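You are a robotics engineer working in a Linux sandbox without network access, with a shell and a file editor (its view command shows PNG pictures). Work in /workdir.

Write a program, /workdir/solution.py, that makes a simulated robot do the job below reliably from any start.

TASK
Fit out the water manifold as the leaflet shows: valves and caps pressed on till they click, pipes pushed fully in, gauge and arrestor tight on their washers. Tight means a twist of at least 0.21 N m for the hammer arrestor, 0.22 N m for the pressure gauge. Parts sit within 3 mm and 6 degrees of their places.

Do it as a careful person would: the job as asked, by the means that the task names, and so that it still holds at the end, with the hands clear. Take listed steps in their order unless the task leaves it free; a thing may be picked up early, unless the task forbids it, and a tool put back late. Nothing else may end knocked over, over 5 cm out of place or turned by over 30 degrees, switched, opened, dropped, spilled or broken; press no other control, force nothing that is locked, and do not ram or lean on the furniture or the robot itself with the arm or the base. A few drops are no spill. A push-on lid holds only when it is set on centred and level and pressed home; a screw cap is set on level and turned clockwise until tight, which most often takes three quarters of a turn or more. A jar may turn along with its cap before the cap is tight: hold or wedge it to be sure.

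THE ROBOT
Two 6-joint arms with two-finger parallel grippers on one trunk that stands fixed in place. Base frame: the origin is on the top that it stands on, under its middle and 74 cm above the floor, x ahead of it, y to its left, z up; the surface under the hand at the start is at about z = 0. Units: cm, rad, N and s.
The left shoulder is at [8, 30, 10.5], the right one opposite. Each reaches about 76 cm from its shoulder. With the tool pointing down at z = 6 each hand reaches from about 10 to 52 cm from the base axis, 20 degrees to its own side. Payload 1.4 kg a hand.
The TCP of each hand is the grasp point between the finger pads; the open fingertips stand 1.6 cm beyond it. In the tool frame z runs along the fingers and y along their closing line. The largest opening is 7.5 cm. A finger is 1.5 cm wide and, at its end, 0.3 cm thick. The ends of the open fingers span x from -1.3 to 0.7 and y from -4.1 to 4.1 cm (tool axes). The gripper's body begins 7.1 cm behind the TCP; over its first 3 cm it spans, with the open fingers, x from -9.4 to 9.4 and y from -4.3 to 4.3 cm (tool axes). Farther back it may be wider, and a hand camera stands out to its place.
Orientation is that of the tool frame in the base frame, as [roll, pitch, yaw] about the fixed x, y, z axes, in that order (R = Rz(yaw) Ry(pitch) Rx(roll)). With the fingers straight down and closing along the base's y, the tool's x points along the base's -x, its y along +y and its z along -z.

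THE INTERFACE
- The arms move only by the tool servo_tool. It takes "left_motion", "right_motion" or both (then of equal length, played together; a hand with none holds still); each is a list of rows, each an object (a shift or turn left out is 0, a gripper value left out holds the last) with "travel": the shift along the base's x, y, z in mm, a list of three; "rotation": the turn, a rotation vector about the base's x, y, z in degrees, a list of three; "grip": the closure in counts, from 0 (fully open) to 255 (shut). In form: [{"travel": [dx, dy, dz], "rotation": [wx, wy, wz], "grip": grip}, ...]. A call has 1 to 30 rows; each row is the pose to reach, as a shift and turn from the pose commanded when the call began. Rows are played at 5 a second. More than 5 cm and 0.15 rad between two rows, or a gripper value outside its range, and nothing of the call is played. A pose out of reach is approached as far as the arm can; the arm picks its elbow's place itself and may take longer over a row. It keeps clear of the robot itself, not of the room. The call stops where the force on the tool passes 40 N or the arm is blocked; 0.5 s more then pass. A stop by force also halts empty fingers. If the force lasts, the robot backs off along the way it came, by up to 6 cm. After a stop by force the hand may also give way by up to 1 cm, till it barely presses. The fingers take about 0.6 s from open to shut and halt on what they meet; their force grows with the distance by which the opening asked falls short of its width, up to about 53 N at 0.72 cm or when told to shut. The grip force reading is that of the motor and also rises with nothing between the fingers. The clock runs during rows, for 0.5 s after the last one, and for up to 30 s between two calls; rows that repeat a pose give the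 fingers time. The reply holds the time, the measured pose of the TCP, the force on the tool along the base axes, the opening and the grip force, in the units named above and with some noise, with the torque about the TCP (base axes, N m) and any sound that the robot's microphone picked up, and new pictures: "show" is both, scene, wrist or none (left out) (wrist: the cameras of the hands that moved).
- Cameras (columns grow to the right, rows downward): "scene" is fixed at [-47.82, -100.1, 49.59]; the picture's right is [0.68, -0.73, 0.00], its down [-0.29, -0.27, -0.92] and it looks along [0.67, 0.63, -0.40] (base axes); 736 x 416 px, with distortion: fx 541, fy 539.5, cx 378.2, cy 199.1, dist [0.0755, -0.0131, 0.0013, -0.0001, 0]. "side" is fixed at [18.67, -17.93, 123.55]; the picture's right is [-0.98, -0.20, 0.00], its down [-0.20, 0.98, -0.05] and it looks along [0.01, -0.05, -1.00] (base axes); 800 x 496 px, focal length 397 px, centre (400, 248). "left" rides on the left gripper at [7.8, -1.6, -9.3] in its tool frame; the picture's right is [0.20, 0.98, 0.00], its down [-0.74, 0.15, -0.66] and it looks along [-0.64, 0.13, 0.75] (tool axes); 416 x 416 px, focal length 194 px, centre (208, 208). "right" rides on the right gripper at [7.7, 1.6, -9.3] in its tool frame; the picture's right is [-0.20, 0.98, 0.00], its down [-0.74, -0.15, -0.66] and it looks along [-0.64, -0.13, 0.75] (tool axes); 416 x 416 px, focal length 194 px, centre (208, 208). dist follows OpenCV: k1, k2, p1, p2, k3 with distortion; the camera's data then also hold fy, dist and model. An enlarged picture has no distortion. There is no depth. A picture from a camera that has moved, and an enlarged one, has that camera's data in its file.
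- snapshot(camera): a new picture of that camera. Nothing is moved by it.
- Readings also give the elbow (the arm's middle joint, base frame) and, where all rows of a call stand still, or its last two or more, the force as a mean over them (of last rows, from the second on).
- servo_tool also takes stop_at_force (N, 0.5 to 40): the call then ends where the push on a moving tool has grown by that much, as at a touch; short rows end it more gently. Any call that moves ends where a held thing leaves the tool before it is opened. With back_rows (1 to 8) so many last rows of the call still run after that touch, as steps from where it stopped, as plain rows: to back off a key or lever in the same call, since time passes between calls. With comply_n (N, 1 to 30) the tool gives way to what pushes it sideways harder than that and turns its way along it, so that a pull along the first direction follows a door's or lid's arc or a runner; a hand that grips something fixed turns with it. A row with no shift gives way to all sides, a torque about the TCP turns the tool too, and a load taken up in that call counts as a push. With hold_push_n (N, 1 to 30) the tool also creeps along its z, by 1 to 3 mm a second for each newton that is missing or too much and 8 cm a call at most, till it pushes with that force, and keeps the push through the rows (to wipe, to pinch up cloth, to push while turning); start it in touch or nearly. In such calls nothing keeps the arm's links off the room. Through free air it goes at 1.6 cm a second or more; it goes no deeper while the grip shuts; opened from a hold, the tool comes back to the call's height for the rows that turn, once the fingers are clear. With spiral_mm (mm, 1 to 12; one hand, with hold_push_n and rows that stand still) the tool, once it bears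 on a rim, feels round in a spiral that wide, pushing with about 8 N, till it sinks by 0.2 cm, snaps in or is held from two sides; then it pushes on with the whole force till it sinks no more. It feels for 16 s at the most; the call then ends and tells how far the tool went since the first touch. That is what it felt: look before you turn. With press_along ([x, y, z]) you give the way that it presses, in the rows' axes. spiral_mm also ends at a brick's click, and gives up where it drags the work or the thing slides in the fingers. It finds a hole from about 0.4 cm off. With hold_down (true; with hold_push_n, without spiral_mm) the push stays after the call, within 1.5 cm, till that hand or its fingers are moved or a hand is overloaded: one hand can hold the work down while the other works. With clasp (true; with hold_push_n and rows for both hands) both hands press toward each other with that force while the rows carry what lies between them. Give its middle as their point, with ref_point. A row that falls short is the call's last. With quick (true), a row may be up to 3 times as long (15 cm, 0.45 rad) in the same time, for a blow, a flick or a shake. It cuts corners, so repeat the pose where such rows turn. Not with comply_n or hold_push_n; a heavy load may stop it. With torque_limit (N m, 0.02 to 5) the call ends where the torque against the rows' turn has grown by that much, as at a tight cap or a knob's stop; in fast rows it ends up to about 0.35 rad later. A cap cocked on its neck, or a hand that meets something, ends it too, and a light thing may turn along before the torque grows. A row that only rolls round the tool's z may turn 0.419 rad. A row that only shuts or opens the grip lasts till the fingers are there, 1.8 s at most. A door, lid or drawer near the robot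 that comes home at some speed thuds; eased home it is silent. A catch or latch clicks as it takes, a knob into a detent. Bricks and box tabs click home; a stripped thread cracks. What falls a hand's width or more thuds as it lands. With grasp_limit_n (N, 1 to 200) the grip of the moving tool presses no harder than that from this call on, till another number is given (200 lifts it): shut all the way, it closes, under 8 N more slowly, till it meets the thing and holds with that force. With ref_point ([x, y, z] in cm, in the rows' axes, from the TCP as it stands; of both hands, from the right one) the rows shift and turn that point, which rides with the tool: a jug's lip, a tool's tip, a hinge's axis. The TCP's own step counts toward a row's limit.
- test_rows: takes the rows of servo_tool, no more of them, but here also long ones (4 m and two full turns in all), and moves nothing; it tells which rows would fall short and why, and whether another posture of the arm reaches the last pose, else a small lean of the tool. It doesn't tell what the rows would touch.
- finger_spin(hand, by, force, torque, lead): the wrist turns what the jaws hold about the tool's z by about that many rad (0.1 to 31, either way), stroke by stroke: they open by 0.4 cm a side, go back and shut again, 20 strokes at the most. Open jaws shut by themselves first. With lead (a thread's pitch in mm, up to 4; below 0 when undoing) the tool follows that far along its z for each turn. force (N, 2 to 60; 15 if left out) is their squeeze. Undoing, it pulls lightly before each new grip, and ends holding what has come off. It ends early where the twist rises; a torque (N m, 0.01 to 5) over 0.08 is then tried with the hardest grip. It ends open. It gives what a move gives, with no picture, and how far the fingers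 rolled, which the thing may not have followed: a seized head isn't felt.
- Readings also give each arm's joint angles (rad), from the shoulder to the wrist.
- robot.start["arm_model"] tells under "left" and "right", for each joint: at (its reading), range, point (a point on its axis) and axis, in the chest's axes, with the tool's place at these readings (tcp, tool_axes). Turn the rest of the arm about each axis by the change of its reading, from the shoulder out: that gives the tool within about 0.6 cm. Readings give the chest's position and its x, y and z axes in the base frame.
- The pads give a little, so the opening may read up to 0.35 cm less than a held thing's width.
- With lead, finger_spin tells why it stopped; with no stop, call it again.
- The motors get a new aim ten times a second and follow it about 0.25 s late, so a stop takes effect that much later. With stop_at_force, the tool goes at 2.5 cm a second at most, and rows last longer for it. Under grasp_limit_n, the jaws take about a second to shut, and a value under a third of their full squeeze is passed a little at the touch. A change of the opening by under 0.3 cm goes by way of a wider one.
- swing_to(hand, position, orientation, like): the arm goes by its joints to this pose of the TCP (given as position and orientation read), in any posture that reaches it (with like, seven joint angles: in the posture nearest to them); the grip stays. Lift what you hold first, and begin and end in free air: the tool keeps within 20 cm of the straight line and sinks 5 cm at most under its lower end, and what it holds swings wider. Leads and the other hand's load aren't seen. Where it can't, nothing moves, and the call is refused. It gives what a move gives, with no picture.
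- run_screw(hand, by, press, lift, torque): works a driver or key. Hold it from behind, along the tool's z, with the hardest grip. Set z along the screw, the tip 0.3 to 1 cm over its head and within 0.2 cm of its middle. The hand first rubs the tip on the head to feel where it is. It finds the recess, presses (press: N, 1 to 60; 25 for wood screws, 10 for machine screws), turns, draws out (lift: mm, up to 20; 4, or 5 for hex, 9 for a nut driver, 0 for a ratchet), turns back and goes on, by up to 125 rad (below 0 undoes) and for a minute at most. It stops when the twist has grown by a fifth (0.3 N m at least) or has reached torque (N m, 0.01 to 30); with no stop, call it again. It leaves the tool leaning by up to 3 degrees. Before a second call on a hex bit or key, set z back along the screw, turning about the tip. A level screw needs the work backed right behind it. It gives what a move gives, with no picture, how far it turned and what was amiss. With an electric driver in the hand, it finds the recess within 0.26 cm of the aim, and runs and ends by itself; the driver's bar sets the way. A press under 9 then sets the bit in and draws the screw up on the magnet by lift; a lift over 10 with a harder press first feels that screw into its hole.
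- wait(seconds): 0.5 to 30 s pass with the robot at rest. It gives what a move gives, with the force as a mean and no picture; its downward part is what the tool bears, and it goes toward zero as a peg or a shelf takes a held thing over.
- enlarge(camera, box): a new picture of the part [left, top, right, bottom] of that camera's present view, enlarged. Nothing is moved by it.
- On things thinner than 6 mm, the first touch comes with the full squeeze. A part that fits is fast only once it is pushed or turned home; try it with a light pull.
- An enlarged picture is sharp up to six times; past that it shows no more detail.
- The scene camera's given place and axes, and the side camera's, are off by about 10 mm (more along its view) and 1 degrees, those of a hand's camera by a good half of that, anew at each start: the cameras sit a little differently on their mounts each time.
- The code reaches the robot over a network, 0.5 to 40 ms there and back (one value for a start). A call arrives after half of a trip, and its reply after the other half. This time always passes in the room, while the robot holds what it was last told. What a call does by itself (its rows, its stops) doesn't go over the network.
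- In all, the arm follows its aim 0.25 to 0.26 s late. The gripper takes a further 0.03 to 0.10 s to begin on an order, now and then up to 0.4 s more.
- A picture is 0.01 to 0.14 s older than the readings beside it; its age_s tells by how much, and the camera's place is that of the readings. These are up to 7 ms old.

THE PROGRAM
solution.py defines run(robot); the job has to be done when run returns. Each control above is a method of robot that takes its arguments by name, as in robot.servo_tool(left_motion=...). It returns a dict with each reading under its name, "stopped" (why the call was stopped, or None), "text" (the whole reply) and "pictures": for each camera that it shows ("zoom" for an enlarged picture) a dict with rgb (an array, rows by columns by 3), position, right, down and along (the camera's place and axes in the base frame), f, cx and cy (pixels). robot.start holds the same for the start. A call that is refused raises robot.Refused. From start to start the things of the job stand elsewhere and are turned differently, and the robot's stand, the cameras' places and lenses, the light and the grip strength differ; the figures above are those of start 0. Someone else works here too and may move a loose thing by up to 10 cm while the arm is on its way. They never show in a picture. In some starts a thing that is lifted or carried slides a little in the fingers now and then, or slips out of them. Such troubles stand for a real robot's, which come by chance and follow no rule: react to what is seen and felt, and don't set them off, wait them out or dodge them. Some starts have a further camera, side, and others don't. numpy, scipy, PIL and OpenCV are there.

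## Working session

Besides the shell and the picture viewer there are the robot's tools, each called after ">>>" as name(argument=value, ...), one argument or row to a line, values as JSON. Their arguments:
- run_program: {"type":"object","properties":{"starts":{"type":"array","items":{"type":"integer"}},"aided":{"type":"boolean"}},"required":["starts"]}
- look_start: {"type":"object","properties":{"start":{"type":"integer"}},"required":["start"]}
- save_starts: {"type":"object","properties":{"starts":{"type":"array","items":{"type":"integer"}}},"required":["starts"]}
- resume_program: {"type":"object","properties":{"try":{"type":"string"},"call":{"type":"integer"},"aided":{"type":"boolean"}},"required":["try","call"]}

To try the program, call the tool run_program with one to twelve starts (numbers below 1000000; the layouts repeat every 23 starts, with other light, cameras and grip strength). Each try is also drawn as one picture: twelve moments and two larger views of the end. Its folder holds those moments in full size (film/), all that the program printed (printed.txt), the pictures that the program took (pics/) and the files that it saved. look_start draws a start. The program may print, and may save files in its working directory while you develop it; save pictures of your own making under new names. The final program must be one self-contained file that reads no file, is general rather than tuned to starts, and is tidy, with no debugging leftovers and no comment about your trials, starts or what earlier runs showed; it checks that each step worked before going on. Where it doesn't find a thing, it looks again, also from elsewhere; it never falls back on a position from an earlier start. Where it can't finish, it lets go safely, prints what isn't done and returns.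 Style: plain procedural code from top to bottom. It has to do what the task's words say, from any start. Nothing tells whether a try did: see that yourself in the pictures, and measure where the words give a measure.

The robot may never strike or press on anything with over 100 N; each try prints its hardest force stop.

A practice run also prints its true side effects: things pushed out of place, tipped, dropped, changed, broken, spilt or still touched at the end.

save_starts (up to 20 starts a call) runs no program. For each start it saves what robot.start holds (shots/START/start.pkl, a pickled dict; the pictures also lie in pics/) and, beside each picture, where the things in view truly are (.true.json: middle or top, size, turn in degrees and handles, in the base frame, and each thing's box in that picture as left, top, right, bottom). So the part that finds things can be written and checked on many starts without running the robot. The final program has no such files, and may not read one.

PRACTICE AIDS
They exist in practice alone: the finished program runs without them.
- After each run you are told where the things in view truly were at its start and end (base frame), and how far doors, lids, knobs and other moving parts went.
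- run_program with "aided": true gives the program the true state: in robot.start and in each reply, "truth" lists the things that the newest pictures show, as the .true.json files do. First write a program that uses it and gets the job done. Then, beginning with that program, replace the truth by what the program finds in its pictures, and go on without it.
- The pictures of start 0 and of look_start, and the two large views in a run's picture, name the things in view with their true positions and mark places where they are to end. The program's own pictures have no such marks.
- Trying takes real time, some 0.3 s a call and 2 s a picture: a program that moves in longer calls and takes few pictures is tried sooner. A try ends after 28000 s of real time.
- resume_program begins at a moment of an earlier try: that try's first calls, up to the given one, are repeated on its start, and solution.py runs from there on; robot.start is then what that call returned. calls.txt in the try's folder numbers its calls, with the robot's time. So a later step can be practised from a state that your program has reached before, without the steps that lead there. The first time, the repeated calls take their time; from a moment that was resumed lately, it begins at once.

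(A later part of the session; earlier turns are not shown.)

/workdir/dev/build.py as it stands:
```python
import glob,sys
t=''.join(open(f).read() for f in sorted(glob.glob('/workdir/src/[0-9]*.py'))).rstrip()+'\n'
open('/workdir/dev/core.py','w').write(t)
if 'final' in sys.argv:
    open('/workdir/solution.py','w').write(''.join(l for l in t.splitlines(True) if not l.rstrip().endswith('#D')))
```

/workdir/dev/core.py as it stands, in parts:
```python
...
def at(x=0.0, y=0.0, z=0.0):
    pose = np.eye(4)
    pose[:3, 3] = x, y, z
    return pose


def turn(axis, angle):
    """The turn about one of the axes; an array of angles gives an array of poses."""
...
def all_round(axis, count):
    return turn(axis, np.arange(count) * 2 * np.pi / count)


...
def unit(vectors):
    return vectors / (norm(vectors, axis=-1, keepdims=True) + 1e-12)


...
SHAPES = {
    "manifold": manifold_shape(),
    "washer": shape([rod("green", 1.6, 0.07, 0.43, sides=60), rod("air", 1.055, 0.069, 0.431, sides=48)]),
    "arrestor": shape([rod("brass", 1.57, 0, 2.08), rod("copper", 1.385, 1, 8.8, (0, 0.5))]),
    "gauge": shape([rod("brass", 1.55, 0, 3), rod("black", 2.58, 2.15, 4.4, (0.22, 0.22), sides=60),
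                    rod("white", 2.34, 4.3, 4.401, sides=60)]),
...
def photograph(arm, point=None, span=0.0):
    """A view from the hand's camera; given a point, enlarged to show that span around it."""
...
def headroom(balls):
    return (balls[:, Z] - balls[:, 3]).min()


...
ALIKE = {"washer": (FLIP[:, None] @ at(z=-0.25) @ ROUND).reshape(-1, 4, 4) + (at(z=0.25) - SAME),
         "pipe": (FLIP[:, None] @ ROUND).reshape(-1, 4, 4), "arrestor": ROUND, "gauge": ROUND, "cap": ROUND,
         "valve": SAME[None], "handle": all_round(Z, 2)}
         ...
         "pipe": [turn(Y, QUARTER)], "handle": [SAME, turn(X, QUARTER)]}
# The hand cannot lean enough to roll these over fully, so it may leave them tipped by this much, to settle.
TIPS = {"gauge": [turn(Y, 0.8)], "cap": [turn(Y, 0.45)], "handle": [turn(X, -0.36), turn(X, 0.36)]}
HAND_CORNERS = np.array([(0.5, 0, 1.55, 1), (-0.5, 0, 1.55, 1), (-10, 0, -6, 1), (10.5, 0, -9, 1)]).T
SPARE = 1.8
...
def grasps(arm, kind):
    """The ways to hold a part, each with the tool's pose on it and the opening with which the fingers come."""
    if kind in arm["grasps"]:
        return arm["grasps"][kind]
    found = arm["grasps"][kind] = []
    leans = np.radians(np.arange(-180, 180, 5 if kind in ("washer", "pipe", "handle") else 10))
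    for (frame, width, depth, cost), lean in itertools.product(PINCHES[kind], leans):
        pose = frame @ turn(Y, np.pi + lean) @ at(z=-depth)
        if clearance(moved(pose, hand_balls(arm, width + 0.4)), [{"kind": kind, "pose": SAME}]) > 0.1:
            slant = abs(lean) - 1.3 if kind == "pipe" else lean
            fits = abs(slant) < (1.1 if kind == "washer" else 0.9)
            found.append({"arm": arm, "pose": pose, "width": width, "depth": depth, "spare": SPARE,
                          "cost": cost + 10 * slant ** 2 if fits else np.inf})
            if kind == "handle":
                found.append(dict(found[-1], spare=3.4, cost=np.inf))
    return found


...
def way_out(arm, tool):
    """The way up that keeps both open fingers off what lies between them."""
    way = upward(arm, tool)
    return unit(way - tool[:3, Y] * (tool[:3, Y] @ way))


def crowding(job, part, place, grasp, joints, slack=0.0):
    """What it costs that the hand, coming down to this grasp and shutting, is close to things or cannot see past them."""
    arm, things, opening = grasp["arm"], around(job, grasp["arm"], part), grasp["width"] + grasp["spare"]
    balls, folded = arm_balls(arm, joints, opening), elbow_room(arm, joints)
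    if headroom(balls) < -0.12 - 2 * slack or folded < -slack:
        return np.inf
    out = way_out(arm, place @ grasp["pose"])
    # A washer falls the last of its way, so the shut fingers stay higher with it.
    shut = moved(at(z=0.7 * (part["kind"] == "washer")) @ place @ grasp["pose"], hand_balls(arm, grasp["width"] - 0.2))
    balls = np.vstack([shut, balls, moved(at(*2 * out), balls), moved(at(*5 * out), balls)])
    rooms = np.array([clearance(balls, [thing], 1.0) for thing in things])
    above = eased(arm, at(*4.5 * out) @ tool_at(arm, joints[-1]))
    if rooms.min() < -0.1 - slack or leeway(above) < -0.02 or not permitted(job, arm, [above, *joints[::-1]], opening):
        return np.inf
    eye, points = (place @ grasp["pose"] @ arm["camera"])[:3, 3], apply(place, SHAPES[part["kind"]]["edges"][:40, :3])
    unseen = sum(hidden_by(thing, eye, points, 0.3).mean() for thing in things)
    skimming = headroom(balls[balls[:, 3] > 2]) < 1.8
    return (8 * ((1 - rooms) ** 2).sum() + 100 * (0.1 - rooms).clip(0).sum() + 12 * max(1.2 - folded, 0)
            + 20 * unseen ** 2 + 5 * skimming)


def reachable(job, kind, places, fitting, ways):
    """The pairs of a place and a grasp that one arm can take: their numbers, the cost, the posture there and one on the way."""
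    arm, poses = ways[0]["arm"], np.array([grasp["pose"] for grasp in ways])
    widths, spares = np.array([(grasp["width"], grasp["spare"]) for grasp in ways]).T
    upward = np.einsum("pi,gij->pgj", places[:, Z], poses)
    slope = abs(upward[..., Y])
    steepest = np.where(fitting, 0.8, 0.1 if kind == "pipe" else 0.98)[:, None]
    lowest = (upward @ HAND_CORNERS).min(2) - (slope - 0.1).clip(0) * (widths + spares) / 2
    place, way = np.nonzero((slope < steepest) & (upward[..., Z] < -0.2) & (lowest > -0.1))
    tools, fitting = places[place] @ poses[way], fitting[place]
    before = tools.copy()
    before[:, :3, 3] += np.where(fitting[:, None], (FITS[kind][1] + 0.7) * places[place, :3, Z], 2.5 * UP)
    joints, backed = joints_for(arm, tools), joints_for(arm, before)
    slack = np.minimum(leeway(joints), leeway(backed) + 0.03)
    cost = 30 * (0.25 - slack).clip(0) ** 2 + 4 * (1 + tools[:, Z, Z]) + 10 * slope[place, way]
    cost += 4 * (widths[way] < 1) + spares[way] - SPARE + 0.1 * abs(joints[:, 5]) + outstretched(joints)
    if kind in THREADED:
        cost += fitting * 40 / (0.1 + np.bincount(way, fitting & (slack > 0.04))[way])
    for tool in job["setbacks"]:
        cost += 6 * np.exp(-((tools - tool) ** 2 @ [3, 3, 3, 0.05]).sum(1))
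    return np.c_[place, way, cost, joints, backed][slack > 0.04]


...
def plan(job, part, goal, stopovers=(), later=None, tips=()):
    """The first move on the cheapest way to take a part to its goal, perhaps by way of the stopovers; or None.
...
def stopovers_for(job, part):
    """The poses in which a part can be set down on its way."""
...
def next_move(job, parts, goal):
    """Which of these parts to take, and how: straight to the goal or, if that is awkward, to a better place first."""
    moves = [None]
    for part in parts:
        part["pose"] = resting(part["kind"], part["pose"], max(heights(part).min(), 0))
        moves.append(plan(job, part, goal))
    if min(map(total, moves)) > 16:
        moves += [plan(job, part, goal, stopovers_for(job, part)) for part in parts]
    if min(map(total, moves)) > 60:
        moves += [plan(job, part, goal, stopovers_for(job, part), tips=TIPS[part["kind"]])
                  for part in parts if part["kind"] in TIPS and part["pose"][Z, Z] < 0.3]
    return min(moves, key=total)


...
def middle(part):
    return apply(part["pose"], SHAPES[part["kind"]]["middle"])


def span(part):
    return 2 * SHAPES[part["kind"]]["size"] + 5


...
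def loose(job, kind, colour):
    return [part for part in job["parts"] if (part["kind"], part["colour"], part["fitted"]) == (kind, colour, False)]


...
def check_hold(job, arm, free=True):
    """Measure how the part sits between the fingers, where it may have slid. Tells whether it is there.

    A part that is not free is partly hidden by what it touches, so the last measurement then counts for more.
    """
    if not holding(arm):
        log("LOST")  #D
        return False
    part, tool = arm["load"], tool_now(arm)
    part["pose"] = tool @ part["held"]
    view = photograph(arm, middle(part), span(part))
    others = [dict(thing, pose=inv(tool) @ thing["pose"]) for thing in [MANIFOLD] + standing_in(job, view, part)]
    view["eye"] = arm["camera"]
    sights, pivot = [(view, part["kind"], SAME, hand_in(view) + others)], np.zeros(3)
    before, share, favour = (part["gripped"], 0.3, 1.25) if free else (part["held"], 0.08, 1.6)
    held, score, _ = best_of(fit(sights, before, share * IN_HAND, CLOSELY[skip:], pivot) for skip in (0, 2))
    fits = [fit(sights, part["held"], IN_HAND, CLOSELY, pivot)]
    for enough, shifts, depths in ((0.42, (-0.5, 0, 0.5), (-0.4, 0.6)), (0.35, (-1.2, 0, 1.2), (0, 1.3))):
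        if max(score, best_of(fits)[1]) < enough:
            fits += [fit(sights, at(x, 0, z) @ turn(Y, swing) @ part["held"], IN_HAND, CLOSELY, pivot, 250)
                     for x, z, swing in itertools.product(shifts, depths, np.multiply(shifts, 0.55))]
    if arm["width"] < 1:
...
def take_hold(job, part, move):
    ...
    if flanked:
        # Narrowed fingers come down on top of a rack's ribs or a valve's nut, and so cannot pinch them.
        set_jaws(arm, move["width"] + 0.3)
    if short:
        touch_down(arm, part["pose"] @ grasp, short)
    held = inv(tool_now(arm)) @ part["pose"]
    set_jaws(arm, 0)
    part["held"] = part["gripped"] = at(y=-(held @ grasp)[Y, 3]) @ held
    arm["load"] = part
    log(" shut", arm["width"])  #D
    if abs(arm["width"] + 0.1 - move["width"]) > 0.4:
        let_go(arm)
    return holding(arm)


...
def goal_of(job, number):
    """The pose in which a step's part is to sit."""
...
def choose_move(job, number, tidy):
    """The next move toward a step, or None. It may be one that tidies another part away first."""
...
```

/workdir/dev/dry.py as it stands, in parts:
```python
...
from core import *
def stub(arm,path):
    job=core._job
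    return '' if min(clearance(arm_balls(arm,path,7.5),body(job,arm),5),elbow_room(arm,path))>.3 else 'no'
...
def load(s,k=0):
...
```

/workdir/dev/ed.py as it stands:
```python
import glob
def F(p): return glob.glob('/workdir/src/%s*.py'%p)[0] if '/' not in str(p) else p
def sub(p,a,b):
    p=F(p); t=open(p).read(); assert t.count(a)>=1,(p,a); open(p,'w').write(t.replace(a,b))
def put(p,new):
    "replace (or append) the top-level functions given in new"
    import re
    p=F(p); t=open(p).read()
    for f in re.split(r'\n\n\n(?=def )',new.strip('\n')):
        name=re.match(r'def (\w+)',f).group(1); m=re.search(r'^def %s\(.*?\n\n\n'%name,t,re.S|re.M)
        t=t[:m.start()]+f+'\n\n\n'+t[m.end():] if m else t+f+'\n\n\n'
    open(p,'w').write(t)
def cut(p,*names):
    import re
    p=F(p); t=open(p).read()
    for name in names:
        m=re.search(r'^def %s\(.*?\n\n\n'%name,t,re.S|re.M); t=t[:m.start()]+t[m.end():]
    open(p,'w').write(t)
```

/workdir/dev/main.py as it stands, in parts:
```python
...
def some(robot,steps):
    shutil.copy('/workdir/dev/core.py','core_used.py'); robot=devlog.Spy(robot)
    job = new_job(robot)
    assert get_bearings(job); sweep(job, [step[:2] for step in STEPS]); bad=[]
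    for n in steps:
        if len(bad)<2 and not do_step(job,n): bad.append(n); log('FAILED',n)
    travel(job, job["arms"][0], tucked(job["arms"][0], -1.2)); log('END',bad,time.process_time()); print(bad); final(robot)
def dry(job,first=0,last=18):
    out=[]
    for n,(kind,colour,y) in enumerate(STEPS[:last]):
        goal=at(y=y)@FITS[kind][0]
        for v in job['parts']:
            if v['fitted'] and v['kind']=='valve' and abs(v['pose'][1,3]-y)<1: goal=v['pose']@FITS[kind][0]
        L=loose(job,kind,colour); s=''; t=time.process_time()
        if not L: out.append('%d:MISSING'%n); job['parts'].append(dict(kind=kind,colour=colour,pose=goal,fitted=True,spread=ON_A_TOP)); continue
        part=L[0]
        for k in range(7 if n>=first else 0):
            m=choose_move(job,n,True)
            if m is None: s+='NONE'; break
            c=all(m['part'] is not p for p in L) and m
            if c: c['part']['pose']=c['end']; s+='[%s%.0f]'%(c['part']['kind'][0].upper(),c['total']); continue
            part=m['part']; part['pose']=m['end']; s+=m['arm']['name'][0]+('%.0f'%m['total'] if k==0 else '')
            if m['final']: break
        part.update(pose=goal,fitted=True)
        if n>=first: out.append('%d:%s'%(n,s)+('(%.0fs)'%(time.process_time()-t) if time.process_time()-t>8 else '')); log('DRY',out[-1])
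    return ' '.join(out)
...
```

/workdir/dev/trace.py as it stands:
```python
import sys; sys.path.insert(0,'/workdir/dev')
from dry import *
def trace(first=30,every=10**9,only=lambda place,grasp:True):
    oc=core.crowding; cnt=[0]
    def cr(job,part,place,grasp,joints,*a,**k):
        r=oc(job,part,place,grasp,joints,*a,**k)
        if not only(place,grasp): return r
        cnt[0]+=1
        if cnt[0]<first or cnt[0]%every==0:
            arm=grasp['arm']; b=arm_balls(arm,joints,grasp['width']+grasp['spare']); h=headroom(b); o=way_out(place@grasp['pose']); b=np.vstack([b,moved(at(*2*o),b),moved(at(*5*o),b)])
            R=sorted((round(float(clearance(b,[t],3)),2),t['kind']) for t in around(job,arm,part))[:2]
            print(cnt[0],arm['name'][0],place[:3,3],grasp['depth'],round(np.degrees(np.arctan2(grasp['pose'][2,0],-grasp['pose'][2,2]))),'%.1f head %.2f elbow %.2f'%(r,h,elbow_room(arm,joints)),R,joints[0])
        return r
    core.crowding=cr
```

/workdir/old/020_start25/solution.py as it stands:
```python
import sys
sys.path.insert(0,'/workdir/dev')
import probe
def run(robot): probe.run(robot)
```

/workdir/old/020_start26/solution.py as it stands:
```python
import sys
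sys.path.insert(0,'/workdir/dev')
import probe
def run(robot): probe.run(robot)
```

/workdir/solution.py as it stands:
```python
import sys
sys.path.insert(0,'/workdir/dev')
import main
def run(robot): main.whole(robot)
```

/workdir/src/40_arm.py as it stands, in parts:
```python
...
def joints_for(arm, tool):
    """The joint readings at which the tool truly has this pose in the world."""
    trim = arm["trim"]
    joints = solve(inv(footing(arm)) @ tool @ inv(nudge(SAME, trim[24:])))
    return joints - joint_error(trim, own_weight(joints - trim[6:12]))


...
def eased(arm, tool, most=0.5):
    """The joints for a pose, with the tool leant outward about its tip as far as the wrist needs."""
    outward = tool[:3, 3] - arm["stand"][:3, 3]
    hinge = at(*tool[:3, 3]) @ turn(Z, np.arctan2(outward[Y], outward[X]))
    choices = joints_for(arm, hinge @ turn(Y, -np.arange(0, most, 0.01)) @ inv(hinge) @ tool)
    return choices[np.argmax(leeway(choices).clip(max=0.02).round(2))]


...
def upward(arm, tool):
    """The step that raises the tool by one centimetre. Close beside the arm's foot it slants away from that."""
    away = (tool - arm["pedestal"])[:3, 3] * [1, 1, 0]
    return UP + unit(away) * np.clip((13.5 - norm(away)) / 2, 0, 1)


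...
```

View /workdir/v/a.png

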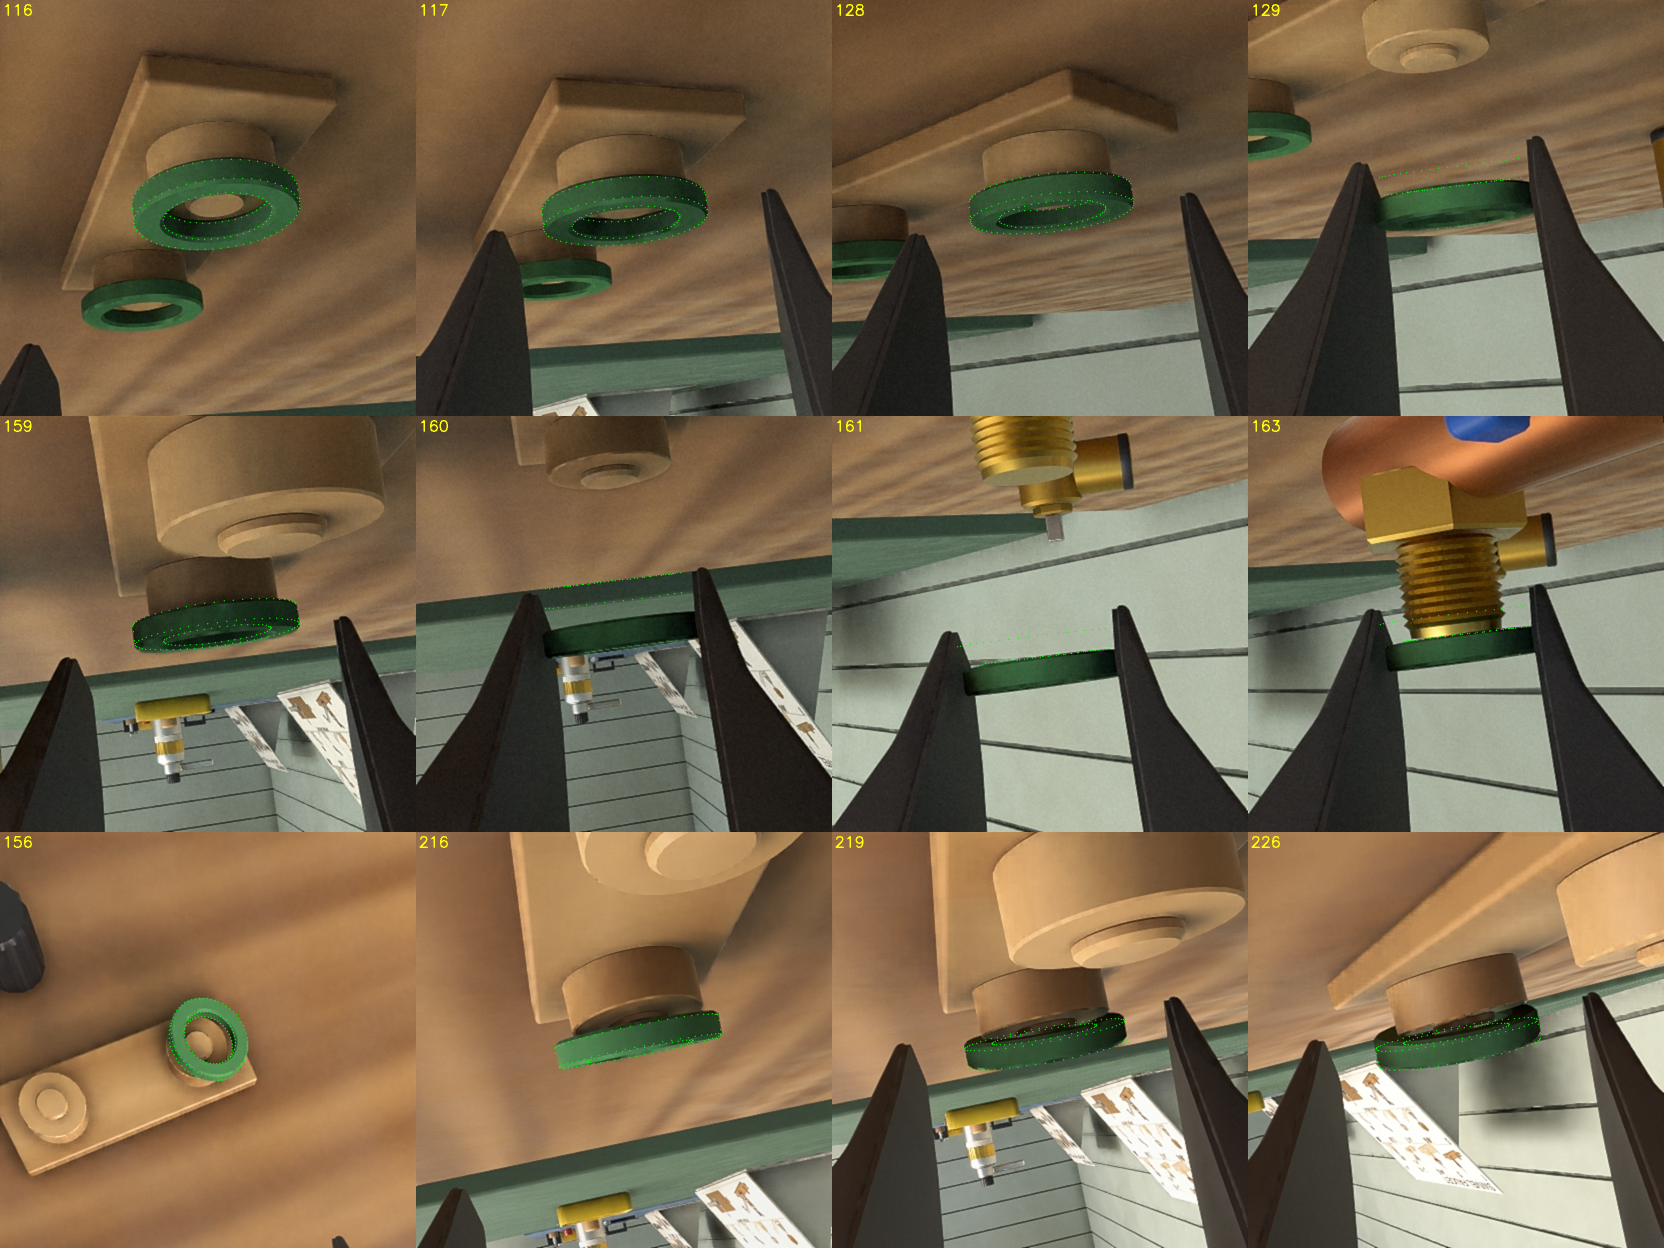

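```bash
cd /workdir && for d in runs/02[5-9]* runs/03[01]*; do [ -f $d/log.txt ] && awk -v d=$d '/MOVE washer/{split($0,a,"[][]"); n=split(a[2],b," "); on=(b[3]<0.6); if(on) printf "\n%s %s z=%s:",d,$1,b[3]} /MOVE [^w]/{on=0} on&&/touch|shut|IN PLACE|check_hold washer.*SLID/{s=$0; gsub(/ +/," ",s); printf " |%s",substr(s,11,44)}' $d/log.txt; done; echo
python - <<'E'
import sys; sys.path.insert(0,'dev')
from ed import *
sub(65,'''            fits = abs(slant) < (1.1 if kind == "washer" else 0.9)
            found.append({"arm": arm, "pose": pose, "width": width, "depth": depth, "spare": SPARE,
                          "cost": cost + 10 * slant ** 2 if fits else np.inf})''','''            # A washer that the camera sees edge on cannot be measured in the hand, and so cannot be fitted.
            blind = kind == "washer" and abs(unit((inv(frame) @ pose @ arm["camera"])[:3, 3])[Z]) < 0.27
            found.append({"arm": arm, "pose": pose, "width": width, "depth": depth, "spare": SPARE, "blind": blind,
                          "cost": cost + 10 * slant ** 2 if abs(slant) < 0.9 and not blind else np.inf})''')
sub(65,'''# The hand cannot lean enough to roll these over fully, so it may leave them tipped by this much, to settle.
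TIPS = {"gauge": [turn(Y, 0.8)], "cap": [turn(Y, 0.45)], "handle": [turn(X, -0.36), turn(X, 0.36)]}''','''# Where the hand cannot lean enough to set these down level, it may leave them tipped by this much, to settle.
TIPS = {"washer": all_round(Z, 8) @ turn(Y, 0.45), "gauge": [turn(Y, 0.8)], "cap": [turn(Y, 0.45)],
        "handle": [turn(X, -0.36), turn(X, 0.36)]}''')
sub(65,'''    above = eased(arm, at(*4.5 * out)''','''    # A pinch with the very tips is sure only where they have something to come down on.
    if grasp["depth"] > 1.2 and min(headroom(balls), rooms.min()) > 0.8:
        return np.inf
    above = eased(arm, at(*4.5 * out)''')
sub(65,'''for part in parts if part["kind"] in TIPS and part["pose"][Z, Z] < 0.3]''','''for part in parts if part["kind"] == "washer" or part["kind"] in TIPS and part["pose"][Z, Z] < 0.3]''')
sub(78,'''    part["pose"] = tool @ part["held"]
    view = photograph(arm, middle(part), span(part))
    others''','''    part["pose"] = tool @ part["held"]
    if part["blind"]:
        return True
    view = photograph(arm, middle(part), span(part))
    others''')
sub(78,'''    arm["load"] = part
''','''    arm["load"], part["blind"] = part, move["blind"]
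''')
sub('dev/dry.py','def stub(arm,path):','core.set_jaws=lambda arm,w: arm.update(width=w)\ndef stub(arm,path):')
sub('dev/main.py',"part['pose']=m['end']; s+=","part['pose']=m['rest']; s+=")
E
python dev/build.py; cat > /tmp/a.py <<'E'
import sys; sys.path.insert(0,'/workdir/dev')
from dry import *
import time
for s,k in (('031_start65',0),('031_start62',0),('031_start78',1),('031_start78',4)):
    job=load(s,k)
    for part in loose(job,'washer',''):
        t=time.time(); m=next_move(job,[part],goal_of(job,int(middle(part)[1]<-37)))
        print(s,k,middle(part),part['pose'][:3,2],m and (round(m['total'],1),m['final'],m['blind'],m['depth'],round(np.degrees(np.arctan2(m['pose'][2,0],-m['pose'][2,2]))),joints_for(m['arm'],m['start']@m['pose']),m['end'][:3,3],m['end'][:3,2]),round(time.time()-t))
E
python /tmp/a.py | sed 's/np.float64//g; s/array//g'
```

```text
runs/031_start66 338 z=0.3: | touch [-0.19 0.06 -0.17] [-0.1 1.5 3.2] | shut 2.99 | IN PLACE washer 99 0.626 0.626 0.643 [-0.01
031_start65 0 [ -8.83 -33.72   1.5 ] [-0.01 -0.    1.  ] ((21.1), False, np.True_, 1.0, -40, ([-0.39,  0.84,  1.15,  0.49, -0.07, -0.  ]), ([-21.  , -12.  ,   0.63]), ([ 0.31, -0.31,  0.9 ])) 5
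031_start65 0 [ -8.82 -39.82   1.69] [ 0. -0.  1.] None 2
031_start62 0 [ -8.93 -33.64   1.6 ] [-0.01  0.    1.  ] ((20.6), True, np.False_, 1.0, -30, ([-0.33,  0.95,  0.86,  0.8 ,  0.24,  0.38]), ([ 0.  , 21.5 ,  5.45]), ([0., 0., 1.])) 2
031_start62 0 [ -8.58 -39.8    1.78] [0. 0. 1.] None 2
031_start78 1 [ -9.   -33.27   1.76] [ 0. -0.  1.] ((23.6), True, np.False_, 1.0, -35, ([-0.35,  0.98,  0.84,  0.8 ,  0.09,  0.17]), ([ 0.  , 21.5 ,  5.45]), ([0., 0., 1.])) 1
031_start78 4 [ -8.94 -40.24   1.54] [-0.   -0.19  0.98] None 1
```

```bash
cd /workdir && cat > /tmp/b.py <<'E'
import sys; sys.path.insert(0,'/workdir/dev')
from trace import *
job=load('031_start65',0); part=loose(job,'washer','')[1]; print(middle(part))
arm=job['arms'][0]
print([(g['depth'],round(np.degrees(np.arctan2(g['pose'][2,0],-g['pose'][2,2])))) for g in grasps(arm,'washer') if g['blind']])
trace(400,only=lambda place,g: g['depth']==1.0)
print(plan(job,part,goal_of(job,1),stopovers_for(job,part),tips=TIPS['washer']) is None)
E
python /tmp/b.py | sed 's/np.float64//g; s/array//g' | awk 'NR<4||NR%6==0' | cut -c1-170 | head -40
```

```text
[ -8.82 -39.82   1.69]
[(1.0, -65), (1.0, -60), (1.0, -55), (1.0, -50), (1.0, -45), (1.0, -40), (1.0, -35), (1.0, 115), (1.0, 120), (1.0, 125), (1.0, 130), (1.0, 135), (1.0, 140), (1.0, 145), (Traceback (most recent call last):
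  File "/tmp/b.py", line 7, in <module>
    print(plan(job,part,goal_of(job,1),stopovers_for(job,part),tips=TIPS['washer']) is None)
          ~~~~^^^^^^^^^^^^^^^^^^^^^^^^^^^^^^^^^^^^^^^^^^^^^^^^^^^^^^^^^^^^^^^^^^^^^
  File "/workdir/dev/core.py", line 1153, in plan
    cost[k] += crowding(later if later and stage[k] else job, part, places[place[k]], ways[way[k]], postures)
               ~~~~~~~~^^^^^^^^^^^^^^^^^^^^^^^^^^^^^^^^^^^^^^^^^^^^^^^^^^^^^^^^^^^^^^^^^^^^^^^^^^^^^^^^^^^^^^
  File "/workdir/dev/trace.py", line 10, in cr
    arm=grasp['arm']; b=arm_balls(arm,joints,grasp['width']+grasp['spare']); h=headroom(b); o=way_out(place@grasp['pose']); b=np.vstack([b,moved(at(*2*o),b),moved(at(*5*o),b)])
                                                                                              ~~~~~~~^^^^^^^^^^^^^^^^^^^^^
TypeError: way_out() missing 1 required positional argument: 'tool'
```

```bash
cd /workdir && sed -i 's/way_out(/way_out(arm,/' dev/trace.py dev/why.py; python /tmp/b.py | sed 's/np.float64//g; s/array//g' | awk 'NR>2&&(NR<6||NR%8==0)' | cut -c1-170 | head -32
```

```text
1 r [-15.    30.     0.63] 1.0 -50 inf head 0.05 elbow -2.36 [(-1.35, 'foot'), (2.35, 'arrestor')] [ 1.24 -0.45  2.6   0.62 -0.13 -0.22]
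2 r [ -8.82 -39.82   1.44] 1.0 -50 14.3 head 0.25 elbow 2.00 [(0.14, 'cap'), (0.65, 'valve')] [-0.43  0.97  1.01  0.34 -0.12 -0.03]
3 r [-14.85  30.15   1.08] 1.0 130 inf head 0.05 elbow -2.36 [(-1.35, 'foot'), (2.35, 'arrestor')] [ 1.24 -0.45  2.6   0.62 -0.13 -0.22]
6 r [-15.    30.     0.63] 1.0 -50 18.2 head 0.05 elbow 2.00 [(0.02, 'arrestor'), (3.0, 'backdrop')] [ 1.37 -0.44  2.59  0.65  0.23  0.64]
14 r [ -8.82 -39.82   1.94] 1.0 130 inf head 0.26 elbow 2.00 [(-2.13, 'cap'), (-0.42, 'valve')] [-0.48  1.04  0.86  0.48 -0.35 -0.24]
22 r [-20.85 -12.15   1.08] 1.0 135 0.0 head 0.08 elbow 2.00 [(3.0, 'arrestor'), (3.0, 'backdrop')] [-0.46  0.23  2.    0.66 -0.13 -0.35]
```

```bash
cd /workdir && python - <<'E'
import sys; sys.path.insert(0,'dev')
from ed import *
sub(65,'''    # A pinch with the very tips is sure only where they have something to come down on.
    if grasp["depth"] > 1.2 and min(headroom(balls), rooms.min()) > 0.8:
        return np.inf
''','')
sub(65,'''    widths, spares = np.array([(grasp["width"], grasp["spare"]) for grasp in ways]).T''','''    widths, spares, depths = np.array([(grasp["width"], grasp["spare"], grasp["depth"]) for grasp in ways]).T''')
sub(65,'''    place, way = np.nonzero((slope < steepest) & (upward[..., Z] < -0.2) & (lowest > -0.1))
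''','''    # A pinch with the very tips is sure only where they have the table or the manifold's plate to come down on.
    perched = ~fitting & (places[:, Z, 3] > 1.2) & (abs(places[:, X, 3]) > SHAPES["manifold"]["high"][X])
    place, way = np.nonzero((slope < steepest) & (upward[..., Z] < -0.2) & (lowest + 1.2 * perched[:, None] > -0.1)
                            & ~np.outer(perched, depths > 1.2))
''')
sub(65,'(lowest + 1.2 * perched[:, None] > -0.1)','(lowest > -0.1)')
E
python dev/build.py; python /tmp/a.py | sed 's/np.float64//g; s/array//g'
```

```text
031_start65 0 [ -8.83 -33.72   1.5 ] [-0.01 -0.    1.  ] ((21.1), False, np.True_, 1.0, -40, ([-0.39,  0.84,  1.15,  0.49, -0.07, -0.  ]), ([-21.  , -12.  ,   0.63]), ([ 0.31, -0.31,  0.9 ])) 3
031_start65 0 [ -8.82 -39.82   1.69] [ 0. -0.  1.] None 1
031_start62 0 [ -8.93 -33.64   1.6 ] [-0.01  0.    1.  ] ((20.6), True, np.False_, 1.0, -30, ([-0.33,  0.95,  0.86,  0.8 ,  0.24,  0.38]), ([ 0.  , 21.5 ,  5.45]), ([0., 0., 1.])) 1
031_start62 0 [ -8.58 -39.8    1.78] [0. 0. 1.] None 1
031_start78 1 [ -9.   -33.27   1.76] [ 0. -0.  1.] ((23.6), True, np.False_, 1.0, -35, ([-0.35,  0.98,  0.84,  0.8 ,  0.09,  0.17]), ([ 0.  , 21.5 ,  5.45]), ([0., 0., 1.])) 1
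031_start78 4 [ -8.94 -40.24   1.54] [-0.   -0.19  0.98] None 1
```

```bash
cd /workdir && sed -i "s/trace(400,only=.*/trace(4000)/" /tmp/b.py; python /tmp/b.py | sed 's/np.float64//g; s/array//g' | tail -n +3 | cut -c1-170 | head -50
```

```text
1 r [-15.    30.     0.63] 1.0 -50 inf head 0.05 elbow -2.36 [(-1.35, 'foot'), (2.35, 'arrestor')] [ 1.24 -0.45  2.6   0.62 -0.13 -0.22]
2 r [ -8.82 -39.82   1.44] 1.0 -50 14.3 head 0.25 elbow 2.00 [(0.14, 'cap'), (0.65, 'valve')] [-0.43  0.97  1.01  0.34 -0.12 -0.03]
3 r [-15.    30.    -0.07] 1.42 15 inf head -0.22 elbow 2.00 [(0.81, 'pipe'), (1.44, 'pipe')] [1.3  0.26 2.05 1.13 0.01 0.07]
4 r [  0.   -21.5    5.45] 1.42 15 11.0 head 5.30 elbow 2.00 [(0.82, 'manifold'), (3.0, 'arrestor')] [ 0.04  0.87  0.88  1.32  0.27 -1.99]
5 r [-14.85  30.15   1.08] 1.0 130 inf head 0.05 elbow -2.36 [(-1.35, 'foot'), (2.35, 'arrestor')] [ 1.24 -0.45  2.6   0.62 -0.13 -0.22]
6 r [-15.    30.    -0.07] 1.42 15 inf head -0.22 elbow 2.00 [(-0.48, 'mast'), (1.45, 'pipe')] [ 1.38  0.25  2.06  1.12  0.06 -0.1 ]
7 r [ -8.82 -39.82   1.94] 1.0 130 15.1 head 0.25 elbow 2.00 [(0.14, 'cap'), (0.65, 'valve')] [-0.43  0.97  1.01  0.34 -0.12 -0.03]
8 r [ -8.82 -39.82   1.44] 1.0 -50 25.0 head 0.23 elbow 2.00 [(1.35, 'valve'), (2.24, 'washer')] [-0.38  0.96  1.02  0.33  0.13  0.18]
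9 r [-15.    30.     0.63] 1.0 -50 18.2 head 0.05 elbow 2.00 [(0.02, 'arrestor'), (3.0, 'backdrop')] [ 1.37 -0.44  2.59  0.65  0.23  0.64]
10 r [-15.    30.    -0.07] 1.42 15 inf head -0.22 elbow 2.00 [(0.31, 'pipe'), (2.41, 'pipe')] [ 1.22  0.25  2.06  1.12 -0.04  0.25]
11 r [-14.78  30.     1.08] 1.0 130 18.9 head 0.05 elbow 2.00 [(0.02, 'arrestor'), (3.0, 'backdrop')] [ 1.37 -0.44  2.59  0.65  0.23  0.64]
12 r [ -8.82 -39.82   1.94] 1.0 130 25.0 head 0.23 elbow 2.00 [(1.35, 'valve'), (2.24, 'washer')] [-0.38  0.96  1.02  0.33  0.13  0.18]
13 r [-15.    30.    -0.07] 1.42 15 inf head -0.22 elbow 2.00 [(-1.21, 'mast'), (0.73, 'pipe')] [ 1.46  0.22  2.09  1.11  0.11 -0.28]
14 r [ -8.82 -39.82   1.44] 1.0 -50 25.4 head 0.22 elbow 2.00 [(0.28, 'manifold'), (1.71, 'valve')] [-0.33  1.01  0.92  0.43  0.36  0.39]
15 r [-21.   -12.     0.63] 1.0 -50 0.0 head 0.05 elbow 2.00 [(2.33, 'gauge'), (3.0, 'arrestor')] [-0.48  0.17  2.09  0.56 -0.17 -0.36]
16 r [-21.   -12.    -0.07] 1.42 15 inf head -0.22 elbow 2.00 [(1.96, 'valve'), (3.0, 'arrestor')] [-0.21  0.57  1.62  1.16  0.25 -0.9 ]
17 r [-21.   -12.    -0.07] 1.42 15 inf head -0.22 elbow 2.00 [(3.0, 'arrestor'), (3.0, 'backdrop')] [-0.65  0.58  1.59  1.17 -0.18  0.99]
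18 r [ -8.82 -39.82   1.94] 1.0 130 26.3 head 0.22 elbow 2.00 [(0.28, 'manifold'), (1.71, 'valve')] [-0.33  1.01  0.92  0.43  0.36  0.39]
19 r [-20.85 -12.15   1.08] 1.0 130 0.0 head 0.05 elbow 2.00 [(2.33, 'gauge'), (3.0, 'arrestor')] [-0.48  0.17  2.09  0.56 -0.17 -0.36]
20 r [10.   21.   -0.07] 1.42 15 inf head -0.22 elbow 2.00 [(1.81, 'manifold'), (2.09, 'pipe')] [ 1.02  0.73  1.31  1.2   0.28 -1.24]
21 r [10.22 21.    1.08] 1.0 130 inf head 0.05 elbow 2.00 [(-0.6, 'manifold'), (1.85, 'cap')] [0.81 0.42 1.75 0.59 0.01 0.11]
22 r [ -8.82 -39.82   1.94] 1.0 130 inf head 0.26 elbow 2.00 [(-2.13, 'cap'), (-0.42, 'valve')] [-0.48  1.04  0.86  0.48 -0.35 -0.24]
23 r [ -8.82 -39.82   1.44] 1.0 -50 inf head 0.26 elbow 2.00 [(-2.13, 'cap'), (-0.42, 'valve')] [-0.48  1.04  0.86  0.48 -0.35 -0.24]
24 r [-21.   -12.    -0.07] 1.42 15 inf head -0.22 elbow 2.00 [(-0.36, 'valve'), (3.0, 'arrestor')] [-0.19  0.48  1.75  1.06  0.28 -1.13]
25 r [-14.85  30.15   1.08] 1.0 135 inf head 0.08 elbow -0.98 [(-0.54, 'foot'), (2.59, 'arrestor')] [ 1.27 -0.36  2.53  0.68 -0.1  -0.2 ]
26 r [ -8.82 -39.82   1.94] 1.0 135 9.1 head 0.78 elbow 2.00 [(1.3, 'valve'), (2.5, 'washer')] [-0.38  1.06  0.79  0.55  0.12  0.19]
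27 r [-15.    30.    -0.07] 1.42 15 inf head -0.22 elbow 2.00 [(1.08, 'pipe'), (2.53, 'manifold')] [ 1.14  0.23  2.09  1.1  -0.09  0.42]
28 r [-15.    30.    -0.07] 1.42 15 inf head -0.22 elbow 2.00 [(-1.78, 'mast'), (0.31, 'pipe')] [ 1.54  0.18  2.14  1.08  0.15 -0.46]
29 r [-15.    30.     0.63] 1.0 -45 inf head 0.08 elbow -0.98 [(-0.54, 'foot'), (2.59, 'arrestor')] [ 1.27 -0.36  2.53  0.68 -0.1  -0.2 ]
30 r [ -8.82 -39.82   1.44] 1.0 -45 6.5 head 0.78 elbow 2.00 [(1.3, 'valve'), (2.5, 'washer')] [-0.38  1.06  0.79  0.55  0.12  0.19]
31 r [ -8.82 -39.82   1.94] 1.0 135 6.8 head 0.78 elbow 2.00 [(0.65, 'valve'), (1.1, 'cap')] [-0.43  1.07  0.77  0.57 -0.1  -0.03]
32 r [-14.78  30.     1.08] 1.0 135 inf head 0.08 elbow 2.00 [(-0.52, 'arrestor'), (3.0, 'backdrop')] [ 1.33 -0.35  2.53  0.7   0.17  0.61]
33 r [-15.    30.    -0.07] 1.42 15 inf head -0.22 elbow 2.00 [(1.77, 'handle'), (2.3, 'pipe')] [ 1.06  0.19  2.15  1.07 -0.13  0.6 ]
34 r [-15.    30.     0.63] 1.0 -45 inf head 0.08 elbow 2.00 [(-0.52, 'arrestor'), (3.0, 'backdrop')] [ 1.33 -0.35  2.53  0.7   0.17  0.61]
35 r [ -8.82 -39.82   1.44] 1.0 -45 6.0 head 0.78 elbow 2.00 [(0.65, 'valve'), (1.1, 'cap')] [-0.43  1.07  0.77  0.57 -0.1  -0.03]
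36 r [-15.    30.    -0.07] 1.42 15 inf head -0.22 elbow 2.00 [(-1.3, 'mast'), (1.16, 'pipe')] [ 1.61  0.12  2.21  1.04  0.19 -0.65]
37 r [-21.   -12.     0.63] 1.0 -45 0.0 head 0.08 elbow 2.00 [(3.0, 'arrestor'), (3.0, 'backdrop')] [-0.46  0.23  2.    0.66 -0.13 -0.35]
38 r [-21.   -12.    -0.07] 1.42 15 inf head -0.22 elbow 2.00 [(3.0, 'arrestor'), (3.0, 'backdrop')] [-0.25  0.65  1.49  1.25  0.21 -0.67]
39 r [10.   21.   -0.07] 1.42 15 inf head -0.22 elbow 2.00 [(0.7, 'cap'), (1.81, 'manifold')] [ 0.6   0.7   1.37  1.14 -0.25  1.47]
40 r [10.   21.    0.63] 1.0 -45 inf head 0.08 elbow 2.00 [(-0.36, 'manifold'), (1.87, 'cap')] [0.81 0.49 1.62 0.73 0.01 0.11]
41 r [-21.   -12.    -0.07] 1.42 15 inf head -0.22 elbow 2.00 [(3.0, 'arrestor'), (3.0, 'backdrop')] [-0.68  0.5   1.72  1.07 -0.21  1.23]
42 r [-21.   -12.    -0.07] 1.42 15 inf head -0.22 elbow 2.00 [(-1.29, 'valve'), (3.0, 'arrestor')] [-0.17  0.38  1.89  0.95  0.3  -1.39]
43 r [-15.    30.     0.63] 1.0 -45 0.0 head 0.08 elbow 2.00 [(2.37, 'arrestor'), (3.0, 'backdrop')] [ 1.23 -0.26  2.46  0.85 -0.29 -1.02]
44 r [-15.    30.    -0.07] 1.42 15 inf head -0.22 elbow 2.00 [(1.23, 'handle'), (3.0, 'arrestor')] [ 0.99  0.13  2.21  1.03 -0.17  0.79]
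45 r [-21.   -12.    -0.07] 1.42 15 inf head -0.22 elbow 2.00 [(3.0, 'arrestor'), (3.0, 'backdrop')] [-0.7   0.4   1.86  0.96 -0.23  1.48]
46 r [-15.    30.    -0.07] 1.42 15 inf head -0.22 elbow 2.00 [(-2.22, 'mast'), (1.03, 'arrestor')] [ 1.67  0.05  2.29  0.99  0.23 -0.84]
47 r [16.   27.   -0.07] 1.42 15 inf head -0.22 elbow 2.00 [(1.51, 'pipe'), (3.0, 'arrestor')] [ 1.11  0.81  1.17  1.15  0.28 -1.68]
48 r [16.   27.    0.63] 1.0 -45 0.0 head 0.08 elbow 2.00 [(3.0, 'arrestor'), (3.0, 'backdrop')] [0.93 0.74 1.2  0.89 0.05 0.23]
49 r [-21.   -12.    -0.07] 1.42 15 inf head -0.22 elbow 2.00 [(3.0, 'arrestor'), (3.0, 'backdrop')] [-0.61  0.66  1.47  1.26 -0.14  0.77]
50 r [-21.   -12.    -0.07] 1.42 15 inf head -0.22 elbow 2.00 [(-0.79, 'valve'), (3.0, 'arrestor')] [-0.17  0.29  2.03  0.84  0.3  -1.66]
```

```bash
cd /workdir && python - <<'E'
import sys; sys.path.insert(0,'dev')
from ed import *
sub(65,'[(0.5, 0, 1.55, 1), (-0.5, 0, 1.55, 1), (-10, 0, -6, 1), (10.5, 0, -9, 1)]','[(0.6, 0, 1.45, 1), (-0.85, 0, 1.45, 1), (-9.9, 0, -6.1, 1), (10.4, 0, -9.1, 1)]')
sub(65,'(lowest > -0.1)','(lowest > 0.03)')
E
python dev/build.py; python /tmp/a.py | sed 's/np.float64//g; s/array//g'
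```

```text
031_start65 0 [ -8.83 -33.72   1.5 ] [-0.01 -0.    1.  ] ((21.1), False, np.True_, 1.0, -40, ([-0.39,  0.84,  1.15,  0.49, -0.07, -0.  ]), ([-21.  , -12.  ,   0.63]), ([ 0.31, -0.31,  0.9 ])) 3
031_start65 0 [ -8.82 -39.82   1.69] [ 0. -0.  1.] None 1
031_start62 0 [ -8.93 -33.64   1.6 ] [-0.01  0.    1.  ] ((20.6), True, np.False_, 1.0, -30, ([-0.33,  0.95,  0.86,  0.8 ,  0.24,  0.38]), ([ 0.  , 21.5 ,  5.45]), ([0., 0., 1.])) 1
031_start62 0 [ -8.58 -39.8    1.78] [0. 0. 1.] None 1
031_start78 1 [ -9.   -33.27   1.76] [ 0. -0.  1.] ((23.6), True, np.False_, 1.0, -35, ([-0.35,  0.98,  0.84,  0.8 ,  0.09,  0.17]), ([ 0.  , 21.5 ,  5.45]), ([0., 0., 1.])) 1
031_start78 4 [ -8.94 -40.24   1.54] [-0.   -0.19  0.98] None 1
```

```bash
cd /workdir; python /tmp/b.py | sed 's/np.float64//g; s/array//g' | tail -n +3 | cut -c1-170 > /tmp/o.txt; wc -l /tmp/o.txt; tail -5 /tmp/o.txt; cat > /tmp/c.py <<'E'
import sys; sys.path.insert(0,'/workdir/dev')
from dry import *
for s in ('031_start65','031_start62','031_start78'):
    job=load(s,0); arm=job['arms'][0]; W=grasps(arm,'washer')
    P=np.array([goal_of(job,1)@a for a in ALIKE['washer'] if a[2,2]>0])
    H=reachable(job,'washer',P,np.ones(len(P),bool),W)
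    print(sorted({(W[int(k)]['depth'],round(np.degrees(np.arctan2(W[int(k)]['pose'][2,0],-W[int(k)]['pose'][2,2])))) for k in H[:,1] if W[int(k)]['depth']>1.2}))
E
python /tmp/c.py
```

```text
1 /tmp/o.txt
True
[(1.42, -65), (1.42, -60), (1.42, -55), (1.42, -50), (1.42, -45), (1.42, -40), (1.42, -35), (1.42, -30), (1.42, -25), (1.42, 15), (1.42, 20), (1.42, 25), (1.42, 30), (1.42, 35), (1.42, 40), (1.42, 45), (1.42, 50), (1.42, 55), (1.42, 60)]
[(1.42, -65), (1.42, -60), (1.42, -55), (1.42, -50), (1.42, -45), (1.42, -40), (1.42, -35), (1.42, -30), (1.42, -25), (1.42, -20), (1.42, 15), (1.42, 20), (1.42, 25), (1.42, 30), (1.42, 35), (1.42, 40), (1.42, 45), (1.42, 50), (1.42, 55), (1.42, 60)]
[(1.42, -65), (1.42, -60), (1.42, -55), (1.42, -50), (1.42, -45), (1.42, -40), (1.42, -35), (1.42, -30), (1.42, -25), (1.42, 30), (1.42, 35), (1.42, 40), (1.42, 45), (1.42, 50), (1.42, 55), (1.42, 60)]
```

```bash
cd /workdir && python - <<'E'
import sys; sys.path.insert(0,'dev')
from ed import *
sub(65,'''        pose = frame @ turn(Y, np.pi + lean) @ at(z=-depth)
''','''        # Leaning fingers make a pinch with the very tips by their lower corners.
        pose = frame @ turn(Y, np.pi + lean) @ at(np.clip(lean, -0.4, 0.4) * (depth > 1.2), 0, -depth)
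''')
E
python dev/build.py; python /tmp/a.py | sed 's/np.float64//g; s/array//g'; cat > /tmp/d.py <<'E'
import sys; sys.path.insert(0,'/workdir/dev')
from dry import *
job=load('031_start60',-1); m=choose_move(job,15,True); print(m and (m['total'],m['width'],joints_for(m['arm'],m['start']@m['pose']),way_out(m['arm'],m['start']@m['pose'])))
E
python /tmp/d.py
```

```text
031_start65 0 [ -8.83 -33.72   1.5 ] [-0.01 -0.    1.  ] ((21.1), False, np.True_, 1.0, -40, ([-0.39,  0.84,  1.15,  0.49, -0.07, -0.  ]), ([-21.  , -12.  ,   0.63]), ([ 0.31, -0.31,  0.9 ])) 5
031_start65 0 [ -8.82 -39.82   1.69] [ 0. -0.  1.] ((33.1), False, np.True_, 1.0, -45, ([-0.43,  1.07,  0.77,  0.57, -0.1 , -0.03]), ([16.  , 27.  ,  0.63]), ([0.43, 0.  , 0.9 ])) 1
031_start62 0 [ -8.93 -33.64   1.6 ] [-0.01  0.    1.  ] ((20.6), True, np.False_, 1.0, -30, ([-0.33,  0.95,  0.86,  0.8 ,  0.24,  0.38]), ([ 0.  , 21.5 ,  5.45]), ([0., 0., 1.])) 1
031_start62 0 [ -8.58 -39.8    1.78] [0. 0. 1.] ((29.5), False, np.True_, 1.0, -50, ([-0.48,  0.92,  1.08,  0.28, -0.33, -0.35]), ([ 6.  , 42.  ,  0.63]), ([0.31, 0.31, 0.9 ])) 2
031_start78 1 [ -9.   -33.27   1.76] [ 0. -0.  1.] ((23.6), True, np.False_, 1.0, -35, ([-0.35,  0.98,  0.84,  0.8 ,  0.09,  0.17]), ([ 0.  , 21.5 ,  5.45]), ([0., 0., 1.])) 1
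031_start78 4 [ -8.94 -40.24   1.54] [-0.   -0.19  0.98] ((32.7), False, np.True_, 1.0, 120, ([-0.4 ,  1.05,  0.85,  0.46,  0.05,  0.15]), ([-20.85,  -9.15,   1.08]), ([-0.31,  0.31, -0.9 ])) 1
(np.float64(12.35418378614328), 1.6, array([-1.32,  0.33,  2.18,  1.25, -0.07,  0.19]), array([ 0.02, -0.32,  0.95]))
```

```bash
cd /workdir && python - <<'E'
import sys; sys.path.insert(0,'dev')
from ed import *
sub(40,'away = (tool - arm["pedestal"])[:3, 3] * [1, 1, 0]','away = (tool @ at(z=1.6) - arm["pedestal"])[:3, 3] * [1, 1, 0]')
E
python dev/build.py; cat > solution.py <<'E'
import sys,os
sys.path.insert(0,'/workdir/dev')
import main,devlog
def run(robot):
    devlog.S.update(stall=400,limit=1300)
    main.some(robot,[7,15,6,14] if int(os.getcwd().split('start')[-1])%23==14 else [1,0])
E
```

```text
(no output)
```

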